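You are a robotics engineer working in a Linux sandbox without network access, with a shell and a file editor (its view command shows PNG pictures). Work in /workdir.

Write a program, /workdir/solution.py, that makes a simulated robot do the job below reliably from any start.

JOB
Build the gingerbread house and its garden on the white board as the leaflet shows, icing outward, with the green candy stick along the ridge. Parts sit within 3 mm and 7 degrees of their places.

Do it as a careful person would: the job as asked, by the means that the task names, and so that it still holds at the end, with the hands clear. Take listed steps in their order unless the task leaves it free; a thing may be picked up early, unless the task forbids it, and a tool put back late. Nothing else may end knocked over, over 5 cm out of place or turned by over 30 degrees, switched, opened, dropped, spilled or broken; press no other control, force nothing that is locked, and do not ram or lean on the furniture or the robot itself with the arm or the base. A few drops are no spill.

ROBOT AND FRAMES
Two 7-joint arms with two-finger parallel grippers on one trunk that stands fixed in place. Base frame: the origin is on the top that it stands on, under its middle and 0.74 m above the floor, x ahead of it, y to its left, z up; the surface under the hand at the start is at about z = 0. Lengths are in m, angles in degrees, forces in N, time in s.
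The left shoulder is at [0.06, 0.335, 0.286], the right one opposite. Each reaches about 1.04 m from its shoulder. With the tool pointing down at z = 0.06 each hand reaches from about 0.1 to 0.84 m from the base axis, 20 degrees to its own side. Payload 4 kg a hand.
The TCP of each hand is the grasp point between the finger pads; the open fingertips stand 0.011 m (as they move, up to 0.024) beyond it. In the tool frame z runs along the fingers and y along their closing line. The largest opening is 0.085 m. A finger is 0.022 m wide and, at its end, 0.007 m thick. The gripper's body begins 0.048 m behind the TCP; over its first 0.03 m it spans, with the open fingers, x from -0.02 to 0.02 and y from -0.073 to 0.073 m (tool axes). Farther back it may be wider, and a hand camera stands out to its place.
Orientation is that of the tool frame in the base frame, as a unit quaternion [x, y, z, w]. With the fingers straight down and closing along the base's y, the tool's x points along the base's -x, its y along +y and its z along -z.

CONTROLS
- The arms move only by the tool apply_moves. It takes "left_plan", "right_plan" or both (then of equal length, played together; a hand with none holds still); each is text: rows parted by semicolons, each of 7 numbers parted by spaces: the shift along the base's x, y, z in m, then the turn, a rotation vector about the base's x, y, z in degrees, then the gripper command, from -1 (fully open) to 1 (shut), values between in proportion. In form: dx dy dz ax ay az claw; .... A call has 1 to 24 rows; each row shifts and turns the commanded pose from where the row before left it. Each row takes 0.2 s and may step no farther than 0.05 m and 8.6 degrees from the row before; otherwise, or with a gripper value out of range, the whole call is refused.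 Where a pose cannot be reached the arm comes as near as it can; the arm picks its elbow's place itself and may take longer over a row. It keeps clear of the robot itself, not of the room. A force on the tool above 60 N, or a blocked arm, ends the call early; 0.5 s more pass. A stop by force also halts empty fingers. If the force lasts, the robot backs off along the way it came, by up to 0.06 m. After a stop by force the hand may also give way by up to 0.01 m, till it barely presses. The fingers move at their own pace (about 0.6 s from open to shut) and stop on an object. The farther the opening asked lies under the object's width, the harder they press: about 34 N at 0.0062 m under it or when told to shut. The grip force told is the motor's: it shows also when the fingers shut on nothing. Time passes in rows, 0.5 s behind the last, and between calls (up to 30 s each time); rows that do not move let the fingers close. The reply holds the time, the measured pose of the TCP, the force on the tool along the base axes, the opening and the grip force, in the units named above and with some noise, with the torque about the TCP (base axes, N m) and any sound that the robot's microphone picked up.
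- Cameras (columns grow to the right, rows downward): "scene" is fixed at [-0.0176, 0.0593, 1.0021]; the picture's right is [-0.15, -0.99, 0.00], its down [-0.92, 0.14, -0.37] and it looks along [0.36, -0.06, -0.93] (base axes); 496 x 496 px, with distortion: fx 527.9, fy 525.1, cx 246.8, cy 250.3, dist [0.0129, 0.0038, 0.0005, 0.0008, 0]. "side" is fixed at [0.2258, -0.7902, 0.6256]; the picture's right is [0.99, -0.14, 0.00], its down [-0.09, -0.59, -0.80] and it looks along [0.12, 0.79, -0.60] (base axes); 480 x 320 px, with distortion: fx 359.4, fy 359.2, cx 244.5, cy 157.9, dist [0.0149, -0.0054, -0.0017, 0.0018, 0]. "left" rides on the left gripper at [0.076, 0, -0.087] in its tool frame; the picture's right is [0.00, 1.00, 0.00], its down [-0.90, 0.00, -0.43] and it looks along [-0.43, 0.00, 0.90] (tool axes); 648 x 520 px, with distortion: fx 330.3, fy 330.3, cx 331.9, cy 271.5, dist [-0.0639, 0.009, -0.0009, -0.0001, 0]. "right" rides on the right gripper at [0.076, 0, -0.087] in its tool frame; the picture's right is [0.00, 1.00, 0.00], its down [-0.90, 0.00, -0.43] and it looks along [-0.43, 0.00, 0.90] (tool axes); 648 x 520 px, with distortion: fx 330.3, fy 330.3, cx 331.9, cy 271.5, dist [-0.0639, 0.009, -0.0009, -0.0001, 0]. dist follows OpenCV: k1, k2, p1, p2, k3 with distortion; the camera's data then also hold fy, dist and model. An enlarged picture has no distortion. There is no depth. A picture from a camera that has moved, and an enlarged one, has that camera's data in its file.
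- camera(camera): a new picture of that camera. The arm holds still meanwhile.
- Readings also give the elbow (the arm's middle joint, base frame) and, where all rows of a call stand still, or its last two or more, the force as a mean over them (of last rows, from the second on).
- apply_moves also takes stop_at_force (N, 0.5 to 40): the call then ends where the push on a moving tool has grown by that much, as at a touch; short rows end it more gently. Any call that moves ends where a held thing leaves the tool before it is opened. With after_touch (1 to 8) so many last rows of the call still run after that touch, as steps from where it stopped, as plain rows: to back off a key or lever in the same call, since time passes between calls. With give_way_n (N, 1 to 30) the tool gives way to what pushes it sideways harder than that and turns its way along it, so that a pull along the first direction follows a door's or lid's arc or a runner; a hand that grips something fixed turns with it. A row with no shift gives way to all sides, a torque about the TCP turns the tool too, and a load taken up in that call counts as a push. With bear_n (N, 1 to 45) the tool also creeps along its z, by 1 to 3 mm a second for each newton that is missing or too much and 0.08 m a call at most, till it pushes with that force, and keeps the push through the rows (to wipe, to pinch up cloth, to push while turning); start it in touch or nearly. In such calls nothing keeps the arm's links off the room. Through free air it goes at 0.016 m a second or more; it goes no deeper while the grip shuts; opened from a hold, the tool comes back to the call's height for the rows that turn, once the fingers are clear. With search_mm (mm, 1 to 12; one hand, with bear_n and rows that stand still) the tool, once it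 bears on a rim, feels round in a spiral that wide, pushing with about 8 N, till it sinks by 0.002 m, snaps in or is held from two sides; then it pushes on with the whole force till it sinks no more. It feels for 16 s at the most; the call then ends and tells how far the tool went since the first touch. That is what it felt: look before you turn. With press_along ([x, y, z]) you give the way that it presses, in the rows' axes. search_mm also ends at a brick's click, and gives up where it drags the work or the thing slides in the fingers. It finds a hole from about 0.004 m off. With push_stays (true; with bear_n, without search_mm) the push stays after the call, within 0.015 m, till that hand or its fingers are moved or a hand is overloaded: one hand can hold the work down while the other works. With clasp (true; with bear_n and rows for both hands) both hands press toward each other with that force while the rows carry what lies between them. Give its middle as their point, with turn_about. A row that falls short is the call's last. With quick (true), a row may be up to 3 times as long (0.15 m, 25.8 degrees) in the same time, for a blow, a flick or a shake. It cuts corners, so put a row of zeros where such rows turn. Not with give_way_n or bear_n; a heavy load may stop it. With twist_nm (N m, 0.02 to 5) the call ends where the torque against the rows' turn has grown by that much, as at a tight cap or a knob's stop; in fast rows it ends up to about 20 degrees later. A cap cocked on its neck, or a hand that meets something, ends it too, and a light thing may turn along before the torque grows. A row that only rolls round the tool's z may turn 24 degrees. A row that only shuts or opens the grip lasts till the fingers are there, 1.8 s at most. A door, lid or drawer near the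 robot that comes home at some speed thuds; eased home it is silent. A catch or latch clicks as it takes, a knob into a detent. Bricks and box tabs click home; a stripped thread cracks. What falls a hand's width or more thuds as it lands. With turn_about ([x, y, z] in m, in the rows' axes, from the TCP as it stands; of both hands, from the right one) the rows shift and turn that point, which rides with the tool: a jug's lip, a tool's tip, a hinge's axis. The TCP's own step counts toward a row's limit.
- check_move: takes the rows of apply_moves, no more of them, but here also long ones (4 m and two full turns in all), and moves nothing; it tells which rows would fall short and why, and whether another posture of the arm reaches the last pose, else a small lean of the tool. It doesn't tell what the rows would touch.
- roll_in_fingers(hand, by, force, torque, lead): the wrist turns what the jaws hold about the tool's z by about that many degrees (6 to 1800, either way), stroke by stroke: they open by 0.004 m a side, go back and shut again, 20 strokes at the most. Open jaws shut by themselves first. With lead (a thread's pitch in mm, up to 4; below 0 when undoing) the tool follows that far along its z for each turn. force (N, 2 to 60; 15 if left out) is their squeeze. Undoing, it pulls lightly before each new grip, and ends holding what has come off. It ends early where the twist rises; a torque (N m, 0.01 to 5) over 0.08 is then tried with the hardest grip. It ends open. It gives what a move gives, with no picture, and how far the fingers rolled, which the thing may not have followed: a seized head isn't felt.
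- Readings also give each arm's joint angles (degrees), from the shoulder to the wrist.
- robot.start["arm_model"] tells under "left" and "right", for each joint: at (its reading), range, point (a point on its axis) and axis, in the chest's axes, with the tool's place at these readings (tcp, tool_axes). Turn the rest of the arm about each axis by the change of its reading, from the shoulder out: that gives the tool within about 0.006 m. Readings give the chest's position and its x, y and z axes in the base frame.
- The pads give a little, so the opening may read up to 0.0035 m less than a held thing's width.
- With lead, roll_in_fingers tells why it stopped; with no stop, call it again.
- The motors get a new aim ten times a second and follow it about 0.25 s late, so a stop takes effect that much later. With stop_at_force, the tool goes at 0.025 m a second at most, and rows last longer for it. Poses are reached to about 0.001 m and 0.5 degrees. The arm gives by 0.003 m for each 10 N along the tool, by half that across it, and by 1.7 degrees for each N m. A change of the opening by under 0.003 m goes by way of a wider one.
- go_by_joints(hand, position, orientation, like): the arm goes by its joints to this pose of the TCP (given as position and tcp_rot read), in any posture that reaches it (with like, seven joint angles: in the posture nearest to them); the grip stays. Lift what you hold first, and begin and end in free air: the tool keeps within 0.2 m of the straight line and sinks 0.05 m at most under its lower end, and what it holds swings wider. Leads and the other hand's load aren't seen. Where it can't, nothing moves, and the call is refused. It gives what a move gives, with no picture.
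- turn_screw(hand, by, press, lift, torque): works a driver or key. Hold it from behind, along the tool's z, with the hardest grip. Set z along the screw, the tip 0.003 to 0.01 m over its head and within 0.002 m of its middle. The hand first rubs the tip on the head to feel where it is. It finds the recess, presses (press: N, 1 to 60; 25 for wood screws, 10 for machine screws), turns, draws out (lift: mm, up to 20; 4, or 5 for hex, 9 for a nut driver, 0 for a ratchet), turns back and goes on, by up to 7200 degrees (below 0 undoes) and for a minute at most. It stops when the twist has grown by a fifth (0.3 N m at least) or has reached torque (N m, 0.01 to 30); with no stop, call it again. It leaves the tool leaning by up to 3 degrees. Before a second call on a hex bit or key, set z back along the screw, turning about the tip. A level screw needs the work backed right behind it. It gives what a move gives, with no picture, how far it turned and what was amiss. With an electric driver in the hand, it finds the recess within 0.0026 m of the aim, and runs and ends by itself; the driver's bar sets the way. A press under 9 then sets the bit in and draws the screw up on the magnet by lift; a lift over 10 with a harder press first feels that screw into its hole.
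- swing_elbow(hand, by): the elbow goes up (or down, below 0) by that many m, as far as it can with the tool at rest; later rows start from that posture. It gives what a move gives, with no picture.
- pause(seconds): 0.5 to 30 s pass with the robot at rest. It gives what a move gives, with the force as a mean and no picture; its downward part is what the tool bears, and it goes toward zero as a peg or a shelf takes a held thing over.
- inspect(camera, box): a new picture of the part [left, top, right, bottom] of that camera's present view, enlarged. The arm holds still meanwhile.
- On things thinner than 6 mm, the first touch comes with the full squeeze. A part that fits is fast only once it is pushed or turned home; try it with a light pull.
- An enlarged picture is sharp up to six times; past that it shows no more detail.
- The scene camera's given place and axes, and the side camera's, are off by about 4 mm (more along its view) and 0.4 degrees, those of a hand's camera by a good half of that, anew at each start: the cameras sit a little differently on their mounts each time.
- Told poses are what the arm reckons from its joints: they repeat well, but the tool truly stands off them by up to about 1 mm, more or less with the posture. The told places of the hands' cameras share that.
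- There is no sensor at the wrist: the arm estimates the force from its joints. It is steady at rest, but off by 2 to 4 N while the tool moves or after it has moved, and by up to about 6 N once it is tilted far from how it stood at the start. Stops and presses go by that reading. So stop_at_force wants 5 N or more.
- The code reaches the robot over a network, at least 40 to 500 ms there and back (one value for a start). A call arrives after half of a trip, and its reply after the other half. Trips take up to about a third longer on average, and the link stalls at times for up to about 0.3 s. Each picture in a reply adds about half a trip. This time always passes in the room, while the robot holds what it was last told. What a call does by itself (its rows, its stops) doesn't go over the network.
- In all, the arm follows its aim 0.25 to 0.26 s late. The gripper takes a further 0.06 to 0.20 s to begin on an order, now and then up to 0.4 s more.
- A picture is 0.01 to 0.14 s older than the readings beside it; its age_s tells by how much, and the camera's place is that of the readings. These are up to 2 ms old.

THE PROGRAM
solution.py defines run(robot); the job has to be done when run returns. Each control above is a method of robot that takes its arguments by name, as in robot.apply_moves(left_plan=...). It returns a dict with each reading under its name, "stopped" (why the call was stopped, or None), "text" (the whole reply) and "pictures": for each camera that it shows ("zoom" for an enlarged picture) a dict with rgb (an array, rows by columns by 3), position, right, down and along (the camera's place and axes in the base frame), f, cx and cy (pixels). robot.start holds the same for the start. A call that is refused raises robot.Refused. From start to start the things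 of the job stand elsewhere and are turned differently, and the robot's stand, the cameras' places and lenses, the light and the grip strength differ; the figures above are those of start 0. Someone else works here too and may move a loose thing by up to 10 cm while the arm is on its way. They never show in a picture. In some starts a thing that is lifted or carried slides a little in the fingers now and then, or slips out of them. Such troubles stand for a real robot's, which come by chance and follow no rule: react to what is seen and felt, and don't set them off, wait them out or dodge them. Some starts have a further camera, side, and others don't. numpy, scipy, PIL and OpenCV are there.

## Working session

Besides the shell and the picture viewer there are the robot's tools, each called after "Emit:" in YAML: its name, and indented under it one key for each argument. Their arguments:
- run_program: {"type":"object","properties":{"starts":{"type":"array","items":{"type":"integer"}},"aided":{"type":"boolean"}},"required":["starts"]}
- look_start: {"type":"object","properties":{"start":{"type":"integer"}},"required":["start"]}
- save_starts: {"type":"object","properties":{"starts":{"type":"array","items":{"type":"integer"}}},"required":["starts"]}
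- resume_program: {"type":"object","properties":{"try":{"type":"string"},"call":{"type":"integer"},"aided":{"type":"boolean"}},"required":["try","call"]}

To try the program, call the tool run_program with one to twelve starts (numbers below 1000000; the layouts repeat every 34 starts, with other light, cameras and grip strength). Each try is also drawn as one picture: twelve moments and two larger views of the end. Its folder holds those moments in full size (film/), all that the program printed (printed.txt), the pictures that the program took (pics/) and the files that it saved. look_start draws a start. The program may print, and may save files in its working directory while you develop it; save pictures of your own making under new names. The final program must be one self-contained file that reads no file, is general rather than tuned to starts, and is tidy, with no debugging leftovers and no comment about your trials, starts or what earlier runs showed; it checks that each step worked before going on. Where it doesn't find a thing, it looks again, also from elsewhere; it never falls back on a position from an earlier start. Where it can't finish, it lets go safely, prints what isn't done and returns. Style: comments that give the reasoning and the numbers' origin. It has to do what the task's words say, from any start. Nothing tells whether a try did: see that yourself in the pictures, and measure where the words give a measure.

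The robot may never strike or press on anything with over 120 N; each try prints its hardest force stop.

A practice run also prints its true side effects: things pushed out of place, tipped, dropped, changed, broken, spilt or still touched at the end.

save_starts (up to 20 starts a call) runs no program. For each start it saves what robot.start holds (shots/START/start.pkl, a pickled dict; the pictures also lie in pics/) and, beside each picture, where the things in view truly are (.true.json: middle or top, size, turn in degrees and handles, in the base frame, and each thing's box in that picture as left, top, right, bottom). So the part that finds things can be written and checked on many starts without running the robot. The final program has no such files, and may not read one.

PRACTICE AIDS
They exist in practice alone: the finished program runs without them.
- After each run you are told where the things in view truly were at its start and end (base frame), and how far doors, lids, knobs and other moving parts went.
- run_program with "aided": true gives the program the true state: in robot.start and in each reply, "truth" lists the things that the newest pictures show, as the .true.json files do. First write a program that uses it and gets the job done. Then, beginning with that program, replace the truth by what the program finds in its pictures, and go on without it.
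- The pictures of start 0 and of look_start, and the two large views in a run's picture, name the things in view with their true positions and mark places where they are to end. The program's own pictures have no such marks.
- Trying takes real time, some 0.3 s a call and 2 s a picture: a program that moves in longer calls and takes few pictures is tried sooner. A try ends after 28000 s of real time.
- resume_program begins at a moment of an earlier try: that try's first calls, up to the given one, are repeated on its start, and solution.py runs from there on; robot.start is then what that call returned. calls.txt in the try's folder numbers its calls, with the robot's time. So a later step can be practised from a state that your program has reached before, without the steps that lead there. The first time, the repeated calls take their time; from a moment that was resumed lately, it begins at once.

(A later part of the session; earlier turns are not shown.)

```bash
cd /workdir; ls; wc -l src/*.py hooks.py; cat build.sh
```

```text
__pycache__
bak
build.sh
dev.py
gw.py
hooks.py
leaflets.pkl
lg.py
m2.py
m3.py
m4.py
meas.py
mock.py
mont.py
o1.txt
o2.txt
pics
rb.py
runs
shots
solution.py
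src
start0
strips.py
t1.py
t10.py
t11.py
t12.py
t13.py
t14.py
t15.py
t16.py
t17.py
t2.py
t20.py
t21.py
t22.py
t3.py
t30.py
t31.py
t4.py
t5.py
t6.py
t7.py
t8.py
t9.py
v
v1.png
    91 src/a_math.py
   219 src/b_shapes.py
    82 src/c_kin.py
   244 src/d_vision.py
   111 src/e_room.py
   107 src/f_search.py
   150 src/g_kit.py
   431 src/h_plan.py
   203 src/i_hands.py
   209 src/j_survey.py
   283 src/k_job.py
    79 hooks.py
  2209 total
#!/bin/bash
cd /workdir
python - "$@" <<'P'
import glob,sys
s='\n\n'.join(open(f).read() for f in sorted(glob.glob('src/*.py')))
if 'final' not in sys.argv: s+=open('hooks.py').read()
open('solution.py','w').write(s); compile(s,'s','exec'); print(len(s.splitlines()),'lines')
P
```

```bash
cd /workdir; cat src/a_math.py src/b_shapes.py
```

```text
import itertools

import cv2
import numpy as np
from scipy.ndimage import gaussian_filter1d
from scipy.sparse.csgraph import dijkstra
from scipy.spatial.transform import Rotation

HANDS = ("left", "right")


class Failed(Exception):
    """A step did not work; the text says why."""


class NoWay(Failed):
    """The planning found no way to do a step; nothing was moved."""


# ---------------------------------------------------------------- poses (4 x 4, mm and degrees)

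def vec(*values):
    return np.array(values, float)


def unit(v):
    return v / np.maximum(np.linalg.norm(v, axis=-1, keepdims=True), 1e-12)


def pose(rotation, position):
    T = np.eye(4)
    T[:3, :3], T[:3, 3] = rotation, position
    return T


def shift(x=0.0, y=0.0, z=0.0):
    return pose(np.eye(3), (x, y, z))


def turn(x=0.0, y=0.0, z=0.0):
    """The turn by this rotation vector."""
    return pose(cv2.Rodrigues(np.radians(vec(x, y, z)))[0], (0, 0, 0))


def flat(x, y, yaw, z=0.0):
    return shift(x, y, z) @ turn(z=yaw)


def small(six):
    return shift(*six[:3]) @ turn(*six[3:])


def inv(T):
    return pose(T[:3, :3].T, -T[:3, :3].T @ T[:3, 3])


def apply(T, points):
    return points @ T[:3, :3].T + T[:3, 3]


def step(a, b):
    """Shift and rotation vector from pose a to pose b, in the axes that both are given in."""
    return np.r_[b[:3, 3] - a[:3, 3], Rotation.from_matrix(b[:3, :3] @ a[:3, :3].T).as_rotvec(degrees=True)]


def moved(T, six):
    """The pose T after such a step."""
    return pose(turn(*six[3:])[:3, :3] @ T[:3, :3], T[:3, 3] + six[:3])


def apart(a, b):
    """Distance and angle between two poses."""
    d = step(a, b)
    return np.linalg.norm(d[:3]), np.linalg.norm(d[3:])


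def near(a, b, distance, angle):
    return bool(np.all(np.less(apart(a, b), (distance, angle))))


def yaw_of(T):
    return np.degrees(np.arctan2(T[1, 0], T[0, 0]))


def turns_about(axis, angles):
    """One rotation matrix for each angle (radians) about the same unit axis."""
    K = np.cross(np.eye(3), axis)
    return np.eye(3) + np.sin(angles)[:, None, None] * K + (1 - np.cos(angles))[:, None, None] * (K @ K)


DOWN = turn(y=180)  # fingers straight down, closing along y, the camera on the side of -x
# ---------------------------------------------------------------- the kit
# All sizes were measured in close pictures of the parts. A plate's frame has x along it, z up from the
# line that it rests on, and its iced face looking along -y.

COLOURS = {"table": [(88, 112, 86)], "board": [(195, 190, 180)], "wood": [(170, 128, 72)], "ginger": [(130, 76, 38)],
           "white": [(195, 195, 190)], "yellow": [(205, 160, 25)], "paper": [(190, 178, 155)],
           "dark": [(40, 40, 40)], "pad": [(100, 98, 98)],
           "red candy": [(175, 135, 130), (135, 40, 35), (195, 180, 170)], "green candy": [(195, 195, 190), (45, 110, 55)],
           "room": [(60, 50, 45), (190, 190, 190), (70, 80, 120)]}
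MATERIALS = list(COLOURS)
PLATE = 3.3  # half of a plate's thickness


class Shape:
    """Flat faces for drawing, with their edges for fitting, and boxes for keeping clear of it."""

    def __init__(self):
        self.faces, self.boxes, self.marks = [], [], []

    def prism(self, loops, half, material, T=np.eye(4)):
        """An outline in x and z (anticlockwise; holes after it, clockwise), this thick along y."""
        near, far = ([apply(T, np.insert(np.array(loop, float), 1, y, 1)) for loop in loops] for y in (-half, half))
        self.faces += [(near, material), ([loop[::-1] for loop in far], material)]
        for a, b in zip(near, far):
            self.faces += [([np.array([a[k], a[k - 1], b[k - 1], b[k]])], material) for k in range(len(a))]
        return self

    def block(self, low, high, material, T=np.eye(4)):
        loop = [(low[0], low[2]), (high[0], low[2]), (high[0], high[2]), (low[0], high[2])]
        return self.prism([loop], (high[1] - low[1]) / 2, material, T @ shift(y=(high[1] + low[1]) / 2))

    def tube(self, path, radii, material, T=np.eye(4), sides=14):
        """A round body along a path in x and z."""
        path = np.insert(np.array(path, float), 1, 0, 1)
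        across = np.cross(vec(0, 1, 0), unit(np.gradient(path, axis=0)))
        angles = np.linspace(0, 2 * np.pi, sides, endpoint=False)[:, None]
        rings = [apply(T, p + r * (np.cos(angles) * u + np.sin(angles) * vec(0, 1, 0)))
                 for p, u, r in zip(path, across, np.broadcast_to(radii, len(path)))]
        self.faces += [([rings[0][::-1]], material), ([rings[-1]], material)]
        for a, b in zip(rings, rings[1:]):
            self.faces += [([np.array([a[k - 1], a[k], b[k], b[k - 1]])], material) for k in range(sides)]
        return self

    def box(self, low, high, T=np.eye(4)):
        self.boxes.append((T @ shift(*np.add(low, high) / 2), np.subtract(high, low) / 2))
        return self

    def slabs(self, *spans):
        """Boxes of a plate's thickness, each given as half width, bottom and top."""
        for half, bottom, top in spans:
            self.box((-half, -PLATE, bottom), (half, PLATE, top))
        return self

    def thinned(self, factor):
        shape = Shape()
        shape.faces = [([loop * (1, factor, 1) for loop in loops], material) for loops, material in self.faces]
        shape.boxes = self.boxes
        return shape.finish()

    def finish(self):
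        self.normals = np.array([unit(np.cross(f[0], np.roll(f[0], -1, 0)).sum(0)) for f, _ in self.faces])
        self.offsets = np.array([n @ f[0][0] for n, (f, _) in zip(self.normals, self.faces)])
        self.materials = np.array([MATERIALS.index(m) for _, m in self.faces])
        found = {}
        for i, (loops, _) in enumerate(self.faces):
            for loop in loops:
                for a, b in zip(loop, np.roll(loop, -1, 0)):
                    found.setdefault(frozenset((tuple(a.round(3)), tuple(b.round(3)))), []).append((a, b, i))
        pairs = [e for e in found.values() if len(e) == 2]
        self.edges = np.array([e[0][:2] for e in pairs])
        self.edge_faces = np.array([(e[0][2], e[1][2]) for e in pairs])
        self.sharp = (self.normals[self.edge_faces[:, 0]] * self.normals[self.edge_faces[:, 1]]).sum(1) < 0.6
        self.corners = np.unique(self.edges.reshape(-1, 3), axis=0)
        self.middle = (self.corners.min(0) + self.corners.max(0)) / 2
        self.radius = np.linalg.norm(self.corners - self.middle, axis=1).max()
        return self


def mirrored(half):
    """The whole outline from its right half, given from the bottom up."""
    left = [(-x, z) for x, z in half[::-1] if x > 0]
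    return list(half) + left


def arc(x, z, radius, start, end, count):
    angles = np.radians(np.linspace(start, end, count))
    return list(zip(x + radius * np.cos(angles), z + radius * np.sin(angles)))


def rounded(x, z, radius, middle=0.0):
    """A rectangle of these half sizes with round corners."""
    return mirrored(arc(x - radius, middle - z + radius, radius, -90, 0, 4)
                    + arc(x - radius, middle + z - radius, radius, 0, 90, 4))


def tab(half):
    return [(half - 1.5, -10), (half, -8), (half, 0)]


APEX = 105.5  # the gables' peak over the board; their slopes fall at 45 degrees
SLOPE = shift(z=APEX) @ turn(y=45)  # x down the right-hand slope, z out of it


def gable(doorway):
    lug = apply(SLOPE, vec((61, 0, 0), (61, 0, 7.5), (59.5, 0, 10), (48.5, 0, 10), (47, 0, 7.5), (47, 0, 0)))
    half = [(35, 0), (36.2, 2.5), (36.2, 29.5), (43.8, 29.5), (43.8, 2.5), (45, 0), (56, 0), (56, APEX - 56)]
    half = doorway + half + [(x, z) for x, _, z in lug] + [(0, APEX)]
    shape = Shape().prism([mirrored(half)], PLATE, "ginger").slabs((56, 0, APEX - 56))
    shape.box((0, -PLATE, -66), (66, PLATE, 0), SLOPE)
    for side in (np.eye(4), turn(z=180)):
        shape.box((60, -PLATE, -30), (79, PLATE, 0), side @ SLOPE).box((47, -PLATE, 0), (61, PLATE, 10), side @ SLOPE)
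    return shape.finish()


def kit():
    boughs = [(31, 0), (31, 4), (19, 24.2), (24.7, 24.2), (14, 45), (18.7, 45)]
    wall = tab(25) + [(60, 0), (60, 59), (50, 59), (48.8, 56.5), (48.8, 29.5), (41.2, 29.5), (41.2, 56.5), (40, 59)]
    fence = tab(18) + [(28, 0), (28, 26), (21, 34), (14, 26), (7, 34), (0, 26)]
    tabbed = tab(15) + boughs + [(9.6, 62), (5, 62), (3.8, 59.5), (3.8, 31)]
    pointed = [(3.8, 31), (3.8, 2.5), (5, 0)] + boughs + [(0, 80)]
    lug_holes = [[(x - 4.2, 29), (x - 4.2, 44.4), (x + 4.2, 44.4), (x + 4.2, 29)] for x in (-45, 45)]
    hook = [(11 - x, z) for x, z in arc(0, 65.5, 11, 0, 185, 9)] + [(21.7, 62), (21.5, 60)]
    ball = np.radians(np.linspace(11, 172, 11))
    return {
        "wall": Shape().prism([mirrored(wall)], PLATE, "ginger").slabs((60, 0, 59), (25, -10, 0)).finish(),
        "door gable": gable(arc(0, 28, 13, 84, 0, 6) + [(13, 0)]),
        "window gable": gable([]),
        "roof": Shape().prism([rounded(68, 45, 3, 45)] + lug_holes, PLATE, "ginger").slabs((68, 0, 90)).finish(),
        "door": Shape().prism([mirrored(tab(11) + [(16, 0)] + arc(0, 30, 16, 0, 82, 6))], PLATE, "ginger")
                       .slabs((16, 0, 38), (11, -10, 46)).finish(),
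        "fence": Shape().prism([mirrored(fence)], PLATE, "ginger").slabs((28, 0, 34), (18, -10, 0)).finish(),
        "tabbed tree": Shape().prism([mirrored(tabbed)], PLATE, "ginger")
                              .slabs((15, -10, 0), (31, 0, 14), (25, 14, 34), (19, 34, 53), (14, 53, 62)).finish(),
        "pointed tree": Shape().prism([mirrored(pointed)], PLATE, "ginger")
                               .slabs((31, 0, 14), (25, 14, 34), (19, 34, 53), (14, 53, 66), (7, 66, 80)).finish(),
        # The round parts stand on their origin. A cane's hook points along x.
        "cane": Shape().tube([(0, 0), (0, 63.5)] + hook, [4, 4] + [4.2] * 10 + [3.2], "red candy")
                       .box((-4, -4, 0), (4, 4, 70)).box((-4, -4, 59), (26.2, 4, 81)).finish(),
        "stick": Shape().tube([(0, 0), (0, 130)], 5.5, "green candy").box((-5.5, -5.5, 0), (5.5, 5.5, 130)).finish(),
        "lollipop": Shape().tube([(0, 0), (0, 54.3)], 2.5, "white")
                           .tube([(0, z) for z in 67 - 13 * np.cos(ball)], 13 * np.sin(ball), "yellow")
                           .box((-2.5, -2.5, 0), (2.5, 2.5, 55)).box((-12, -12, 55), (12, 12, 79)).finish(),
    }


# The openings in the board and the racks. Slots: middle, yaw and half length. Holes: middle and radius.
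SLOTS = {"board": [(-65, 25, 90, 25.6), (15, 25, 90, 25.6), (86, 35, 0, 15.6), (-25, -30, 0, 11.6),
                   (-79, -82, 0, 18.6), (29, -82, 0, 18.6)],
         "large rack": [(0, 46 * k - 115, 0, half) for k, half in enumerate((25.6, 25.6, 56.6, 56.6, 68.6, 68.6))],
         "small rack": [(-30, 46 * k - 115, 0, half) for k, half in enumerate((11.6, 18.6, 18.6, 15.6, 31.6))]}
HOLES = {"board": [(-55, -58, 4.4), (5, -58, 4.4), (95, -60, 3)], "large rack": [],
         "small rack": [(45, -110, 3), (45, -50, 4.4), (45, 10, 4.4), (45, 70, 6)]}
REST_HEIGHT = {"board": 20, "large rack": 22, "small rack": 22, "leaflet": 0}


def slab(kind, half_x, half_y, radius, material):
    """The board or a rack; its origin is the middle of its top."""
    height = REST_HEIGHT[kind]
    shape = Shape().prism([rounded(half_x, half_y, radius)], height / 2, material, shift(z=-height / 2) @ turn(x=-90))
    # The openings look dark from the foot of their 1.2 mm chamfer on.
    shape.marks = [apply(flat(x, y, yaw, -1.2), vec((-1, -1, 0), (1, -1, 0), (1, 1, 0), (-1, 1, 0)) * (half, 3.8, 0))
                   for x, y, yaw, half in SLOTS[kind]]
    shape.marks += [np.insert(np.array(arc(x, y, r, 0, 330, 12)), 2, -1.2, 1) for x, y, r in HOLES[kind]]
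    return shape.box((-half_x, -half_y, -height), (half_x, half_y, 0)).finish()


SHAPES = kit()
SHAPES["board"] = slab("board", 130, 100, 5, "board")
SHAPES["large rack"] = slab("large rack", 80, 135, 4, "wood")
SHAPES["small rack"] = slab("small rack", 75, 135, 4, "wood")
# The leaflet is A3 and leans back by 30 degrees on a stand; its origin is the middle of its lower edge.
SHAPES["leaflet"] = (Shape().block((-210, 0, 0), (210, 4, 297), "paper", turn(x=-30))
                     .box((-210, 0, 0), (210, 6, 297), turn(x=-30)).box((-210, 140, 0), (210, 200, 240))
                     .box((-210, 70, 0), (210, 140, 120)).finish())

# Where the kit's parts stand in the racks: in a row 46 mm apart, on their shoulders or 11 mm deep.
RACK_PLACES = {
    "large rack": [("wall", shift(0, -115)), ("wall", shift(0, -69)),
                   ("door gable", shift(0, -23, -11)), ("window gable", shift(0, 23, -11)),
                   ("roof", shift(0, 69, -11)), ("roof", shift(0, 115, -11))],
    "small rack": [("door", shift(-30, -115)), ("fence", shift(-30, -69)), ("fence", shift(-30, -23)),
                   ("tabbed tree", shift(-30, 23)), ("pointed tree", shift(-30, 69, -11)),
                   ("cane", flat(45, -50, 90, -18) @ turn(y=2.5)), ("cane", flat(45, 10, 90, -18) @ turn(y=2.5)),
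                   ("stick", shift(45, 70, -18))],
}


def finger_tip(width):
    """How far the fingertips stand beyond the TCP: each finger swings on a link 57.1 mm long."""
    return np.sqrt(57.1 ** 2 - (width / 2 - 5) ** 2) - 32.5


def finger_links(width):
    """The inner and the outer link of the finger on the +y side: a frame with z along it, length and half width."""
    inner, tip = width / 2, finger_tip(width)
    elbow = (np.interp(width, (0, 25, 85), (55, 58, 61)), np.interp(width, (0, 25, 85), (-60, -66, -85)))
    for a, b, half in (((inner + 8.2, tip - 43), (13.2, -75), 19), ((inner + 25, tip - 49), elbow, 7.5)):
        y, z = np.subtract(b, a)
        yield shift(0, *a) @ turn(x=np.degrees(np.arctan2(-y, z))), np.hypot(y, z), half


def finger_pads(width):
    shape, tip = Shape(), finger_tip(width)
    outline = mirrored([(11, tip - 37.5)] + arc(6, tip - 5, 5, 0, 90, 4))
    for side in (1, -1):
        shape.prism([outline], 0.5, "dark", shift(y=side * (width / 2 + 0.5)))
        shape.prism([outline], 2.8, "pad", shift(y=side * (width / 2 + 3.81)))
    return shape.finish()


def finger_bodies(width):
    """What else of the gripper its own camera sees; drawn a little large, since it only hides things."""
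    shape, inner, tip = Shape(), width / 2, finger_tip(width)
    for side in (np.eye(4), turn(z=180)):
        shape.block((-8, inner + 6.5, tip - 45), (8, inner + 14, tip - 6), "dark", side)
        shape.block((-8, inner + 6.5, tip - 56), (8, inner + 31, tip - 38), "dark", side)
        for frame, length, half in finger_links(width):
            shape.block((-half, -7, -6), (half, 7, length + 6), "dark", side @ frame)
    return shape.block((-14, -25, -70), (14, 25, -45), "dark").finish()
```

```bash
cd /workdir; cat src/g_kit.py src/e_room.py
```

```text
# ---------------------------------------------------------------- where the parts go, and how they can be held

class Seat:
    """A place for a part on a base (None: the table): its poses there (more than one if it is symmetric),
    for how many mm it is guided on its way in, that way, and how far over its place it is let go."""

    def __init__(self, name, kind, poses, depth, way=(0, 0, -1), drop=0.0, base="board"):
        self.name, self.kind, self.poses, self.depth = name, kind, poses, depth
        self.way, self.drop, self.base = vec(*way), drop, base


def spun(T, count):
    return [T @ turn(z=360 * k / count) for k in range(count)]


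HOUSE = shift(-25, 25)  # the middle of the house on the board
HOLE_DEPTH = 15
HOVER = 22  # a part is lined up this far before the point where its seat begins to guide it


def roof_seat(name, yaw):
    # The lugs are centred 54 mm down the slope, and the holes 36.7 mm over the roof's lower edge.
    slope = HOUSE @ turn(z=yaw) @ SLOPE
    lying = pose(vec((0, 0, -1), (1, 0, 0), (0, -1, 0)), (54 + 36.7, 0, PLATE))
    return Seat(name, "roof", [slope @ lying], 10, -slope[:3, 2])


# The stick lies in the groove between the roofs' upper edges, where there is no room for the fingers.
RIDGE = [HOUSE @ flat(0, 0, yaw, 111.5) @ turn(y=-90) @ shift(z=-65) for yaw in (90, -90)]

# The leaflet's steps in their order, in the board's frame; the front of the house looks along -y.
STEPS = [
    [Seat("left wall", "wall", [flat(-65, 25, -90)], 10), Seat("right wall", "wall", [flat(15, 25, 90)], 10)],
    [Seat("window gable", "window gable", [flat(-25, 70, 180)], 59),
     Seat("door gable", "door gable", [flat(-25, -20, 0)], 59)],
    [Seat("door", "door", [flat(-25, -30, 0)], 10)],
    [Seat("tabbed tree half", "tabbed tree", spun(shift(86, 35), 2), 10)],
    [Seat("pointed tree half", "pointed tree", spun(flat(86, 35, 90), 2), 62)],
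    [roof_seat("left roof", 180), roof_seat("right roof", 0)],
    [Seat("candy stick", "stick", RIDGE, 2, drop=4.5)],
    [Seat("left fence", "fence", spun(shift(-79, -82), 2), 10),
     Seat("right fence", "fence", spun(shift(29, -82), 2), 10)],
    [Seat("left cane", "cane", [flat(-55, -58, 180, -HOLE_DEPTH)], HOLE_DEPTH),
     Seat("right cane", "cane", [flat(5, -58, 0, -HOLE_DEPTH)], HOLE_DEPTH),
     Seat("lollipop", "lollipop", spun(shift(95, -60, -HOLE_DEPTH), 12), HOLE_DEPTH)],
]

ROUND = ("stick", "lollipop")  # their turn about their own axis means nothing
# How the candy lies on a level surface; the lollipop rests on its head and the end of its stick.
LYING = {"stick": [shift(65, 0, 5.5) @ turn(y=-90)], "lollipop": [shift(40, 0, 2.5) @ turn(y=-81)],
         "cane": [shift(50, 0, 4) @ turn(y=-90) @ turn(z=roll) for roll in (90, -90)]}


def rack_seat(rack, kind, T):
    return Seat(f"its place in the {rack}", kind, [T], 18 if kind in LYING else 11, base=rack)


def openings_for(kind):
    """The slots and holes in which a part of this kind can stand."""
    corners, seats = SHAPES[kind].corners, []
    bottom = corners[:, 2].min()
    foot = np.abs(corners[corners[:, 2] < bottom + 5, 0]).max()
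    for base in SLOTS:
        if kind in LYING:
            depth = HOLE_DEPTH if base == "board" else 18
            seats += [Seat(f"a hole of the {base}", kind, spun(shift(x, y, -depth), 8), depth, base=base)
                      for x, y, radius in HOLES[base] if 0 < radius - foot < 1]
        else:
            seats += [Seat(f"a slot of the {base}", kind, spun(flat(x, y, yaw, 0 if bottom < -5 else -11), 2), 11, base=base)
                      for x, y, yaw, half in SLOTS[base] if half > foot]
    return seats


class Grasp:
    """The tool's pose in a part's frame, the part's width there, and how much less it is liked than the best."""

    def __init__(self, T, width, cost):
        self.T, self.width, self.cost = T, width, cost

    def opening(self, picking):
        return min(self.width + (11 if picking else 6), 85)


def grasps(middle, closing, angle, width, cost, beyond=10):
    """Fingers closing along the part's x or y, leaning by angle from its z, with their tips this far
    beyond middle. The camera can be on either side."""
    lean = turn(y=angle) if closing == "y" else turn(x=angle) @ turn(z=90)
    T = shift(*middle) @ lean @ DOWN @ shift(z=beyond - finger_tip(width))
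    return [Grasp(T @ turn(z=yaw), width, cost) for yaw in (0, 180)]


def fan(middle, closing, angles, width, cost=0.0, beyond=10):
    """Upright is best: the arm reaches that most easily, and the pads then square the part's weight."""
    return [g for a in angles for g in grasps(middle, closing, a, width, cost + abs(a) / 50, beyond)]


def kit_grasps():
    leans, thick = (0, 15, -15, 30, -30, 45, -45, 60, -60), 2 * PLATE
    gables = fan((0, 0, 85), "y", leans, thick)
    for side in (1, -1):
        gables += fan((15 * side, 0, 72), "y", (30 * side, 45 * side, 60 * side), thick, 0.2)
    # The second roof can only be held where it overhangs a gable, with the lower finger clear of the first roof.
    roofs = fan((0, 0, 76), "y", leans, thick)
    for x, z, angle in ((67, 30, 25), (67, 32, 30), (64, 45, 35), (61, 45, 40), (58, 50, 50), (58, 50, 60), (56, 55, 75)):
        for side in (1, -1):
            roofs += grasps((side * x, 0, z), "y", side * angle, thick, 0.4 + angle / 50 + (x - 58) / 8, 0)
    # No finger fits between the door and its gable, so the door goes in held by its two side edges.
    doors = fan((0, 0, 33), "y", leans, thick) + fan((0, 0, 22), "x", (0, -15, -30, -45), 32, 0.5, 4)
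    for angle, z in itertools.product((12, 20, 30, 45), (14, 20)):
        # The pads' nearest corners end 2.2 mm before the gable.
        doors += grasps((0, 4.5 - 11 * np.cos(np.radians(angle)), z), "x", angle, 32, abs(angle - 20) / 50 + z / 100, 0)
    # The fingers must not reach the roofs beside the stick: their lowest corner is 5 mm under its axis.
    sticks = []
    for angle in (35, 45, 55, 70, 90):
        c, s = np.cos(np.radians(angle)), np.sin(np.radians(angle))
        sticks += grasps((0, 0, 78), "y", angle, 11, abs(angle - 50) / 40, (5 - 11 * c) / s)
    # The pads square a lollipop's stick, while its head can pivot between them. They stay 1 mm from the head,
    # and 1.5 mm over the table that it lies on.
    lollipops = []
    for angle, twist in itertools.product((30, 45, 60, 75, 90, 105, 120, 135), (0, 35, -35)):
        lollipops += [Grasp(shift(z=67) @ turn(x=twist) @ g.T, 26, 1.5 + abs(twist) / 70)
                      for g in grasps((0, 0, 0), "y", angle, 26, 0, 5)]
    for angle, z, beyond in ((45, 31, 1), (52, 35, 2), (60, 38, 3), (68, 40, 4.5), (80, 41, 6), (120, 35, 6), (150, 20, 6)):
        lollipops += grasps((0, 0, z), "y", angle, 5, abs(angle - 60) / 30, beyond)
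    # The roof leaves no room for a finger behind a cane, so it goes in held across its hook.
    canes = fan((10, 0, 70), "y", leans, 8)
    for beyond, cost in ((15, 0.3), (8, 0.6)):
        canes += fan((11, 0, 64), "x", (15, -15, 30, -30, 45, -45), 30.4, cost, beyond)
    for side in (1, -1):
        canes += grasps((11, -6 * side, 64), "x", 4 * side, 30.4, 1.0, 10)
        # These leave 1.2 mm between the fingers and a table that the cane lies on.
        canes += [g for angle, beyond in ((45, -4.8), (60, -1.7), (90, 2.8))
                  for g in grasps((11, 0, 63), "x", angle * side, 30.4, 1.8, beyond)]
    return {
        # Off its middle, a wall leaves room for the knuckles beside the peak of the gable behind it.
        "wall": [g for x in (0, 26, -26) for g in fan((x, 0, 49), "y", leans, thick, abs(x) / 80)],
        "door gable": gables, "window gable": gables, "roof": roofs, "door": doors,
        "stick": sticks, "lollipop": lollipops,
        # Off its middle, a fence leaves room for the fingers' links beside the roof.
        "fence": ([g for x, z in ((0, 22), (14, 26), (-14, 26)) for g in fan((x, 0, z), "y", leans, thick, abs(x) / 40)]
                  + fan((0, 0, 22), "x", (0, 20, -20, 35, -35), 56, 1.0, 8)),
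        "tabbed tree": fan((0, 0, 48), "y", leans, thick),
        # The fingers come down onto the other half, which is 62 mm high.
        "pointed tree": (fan((0, 0, 64), "y", (0,), thick, 0, 0) + fan((0, 0, 65.5), "y", (15, -15), thick, 0.2, 0)
                         + fan((0, 0, 67.5), "y", (30, -30), thick, 0.4, 0)),
        "cane": canes,
    }


GRASPS = kit_grasps()
# ---------------------------------------------------------------- the room, and keeping clear of it

class Solids:
    """Boxes, each given as pose, half sizes and a radius by which it is grown on all sides."""

    def __init__(self, boxes):
        self.T, self.half, self.radius = (np.array(column, float) for column in zip(*boxes))

    def gaps(self, frames, fixed, cap=30.0):
        """The least distance to the fixed solids, for each set of poses that these solids may take."""
        frames = frames.reshape(-1, 4, 4)
        own = np.arange(len(frames)) % len(self.T)
        bounds = (np.linalg.norm(self.half, axis=1) + self.radius)[own] + cap
        # Only pairs count in which the ball around one box comes near the other box.
        centres = np.linalg.inv(fixed.T)[:, :3].astype(np.float32) @ frames[:, :, 3].T.astype(np.float32)
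        outside = np.maximum(np.abs(centres) - fixed.half[..., None].astype(np.float32), 0)
        j, i = np.nonzero(np.sqrt((outside * outside).sum(1)) < fixed.radius[:, None] + bounds)
        R, t = fixed.T[j, :3, :3].transpose(0, 2, 1) @ frames[i, :3, :3], centres[j, :, i]
        a, b = fixed.half[j], self.half[own[i]]

        # Two boxes are at least as far apart as their shadows on any axis. The best axis is a face's
        # normal, the cross of two edges, or the line between the nearest corners.
        near = t
        for _ in range(3):
            inner = np.clip(((np.clip(near, -a, a) - t)[:, None] @ R)[:, 0], -b, b)
            near = t + (R @ inner[..., None])[..., 0]
        mine, theirs = R.transpose(0, 2, 1), np.broadcast_to(np.eye(3), R.shape)
        crosses = np.cross(theirs[:, :, None], mine[:, None]).reshape(-1, 9, 3)
        axes = unit(np.concatenate([theirs, mine, crosses, (near - np.clip(near, -a, a))[:, None]], 1) + 1e-9)
        between = np.abs(axes @ t[..., None]) - np.abs(axes) @ a[..., None] - np.abs(axes @ R) @ b[..., None]
        least = np.full(len(frames) // len(self.T), cap)
        np.minimum.at(least, i // len(self.T), between.max((1, 2)) - fixed.radius[j] - self.radius[own[i]])
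        return least

    def crossed(self, starts, ends):
        """Whether each of these straight lines passes through one of the solids."""
        a, b = (np.einsum("nji,nmj->nmi", self.T[:, :3, :3], p - self.T[:, None, :3, 3]) for p in (starts, ends))
        half = (self.half + self.radius[:, None])[:, None]
        parts = (np.stack([-half, half]) - a) / (b - a + 1e-9)
        return (parts.min(0).max(2).clip(0) < parts.max(0).min(2).clip(None, 1)).any(0)


def span(low, high, radius=0.0, T=np.eye(4)):
    return T @ shift(*np.add(low, high) / 2), np.subtract(high, low) / 2, radius


def gripper_boxes(width):
    """The gripper in its tool frame, as measured in pictures; the margins grow towards the wrist."""
    inner, tip = width / 2, finger_tip(width)
    boxes = [span((-20, -38, -80), (20, 38, -47), 2),        # palm
             span((-20, -25, -125), (20, 25, -100), 22),     # body
             span((-60, -20, -122), (-30, 20, -78), 4),      # plug
             span((57, -22, -120), (99, 22, -75), 5),        # camera
             span((-20, -25, -165), (60, 25, -140), 25),     # wrist flange
             span((0, 0, -310), (0, 0, -170), 56)]           # wrist
    for side in (np.eye(4), turn(z=180)):
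        boxes += [span((-11, inner, tip - 37.5), (11, inner + 7, tip - 3), 0, side),
                  span((-8.5, inner, tip - 3), (8.5, inner + 7, tip), 0, side),
                  span((-7.5, inner + 6.5, tip - 45), (7.5, inner + 13, tip - 6.5), 0.3, side),
                  span((-7.5, inner + 6.5, tip - 56), (7.5, inner + 31, tip - 39), 1, side),
                  span((-7.5, 30, -90), (7.5, 66, np.interp(width, (0, 85), (-55, -78))), 2, side)]
        for frame, length, half in finger_links(width):
            boxes.append(span((-half, -6, -6), (half, 6, length + 6), 1, side @ frame))
    return boxes


def gripper_shape(width):
    """A gripper as the other hand's camera sees it; it only hides things."""
    shape = Shape()
    for T, half, radius in gripper_boxes(width):
        shape.block(-half - radius, half + radius, "dark", T)
    return shape.finish()


class Thing:
    """A shape whose pose is given on its base: a rack, the board, a hand, or none for the table."""

    def __init__(self, kind, local, base=None, seat=None):
        self.kind, self.shape, self.local, self.base = kind, SHAPES[kind], local, base
        self.seat, self.done, self.lost = seat, False, False
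        self.slid = False  # it has moved in the fingers, and has to be measured anew
        self.false_alarms = 0  # how often in a row that measurement found it unmoved
        self.thickness = 2 * PLATE

    @property
    def T(self):
        return self.local if self.base is None else self.base.T @ self.local

    def put(self, T, base=None):
        self.local, self.base = T if base is None else inv(base.T) @ T, base

    def flatten(self, thickness):
        """A plate that got the full squeeze stays thinner."""
        if thickness < self.thickness - 0.2:
            self.thickness, self.shape = thickness, SHAPES[self.kind].thinned(thickness / (2 * PLATE))

    def lose(self):
        """Its pose now only tells where it was last."""
        self.put(self.T)
        self.seat, self.done, self.lost, self.slid = None, False, True, False

    def boxes(self, T=None):
        # Only the scene camera measures the leaflet, so it gets a wide margin.
        T = self.T if T is None else T
        return [(T @ frame, half, 12 * (self.kind == "leaflet")) for frame, half in self.shape.boxes]


TABLE = span((-2000, -2000, -100), (2000, 2000, 0))
# The camera post between the arms: its foot, its bracket, and its pole that leans back by 8 degrees.
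POST = [span((-20, -20, 0), (20, 20, 15), 40), span((-70, -27, 0), (73, 27, 105), 3),
        span((0, 0, 110), (0, 0, 750), 28, shift(-15) @ turn(y=-8))]
```

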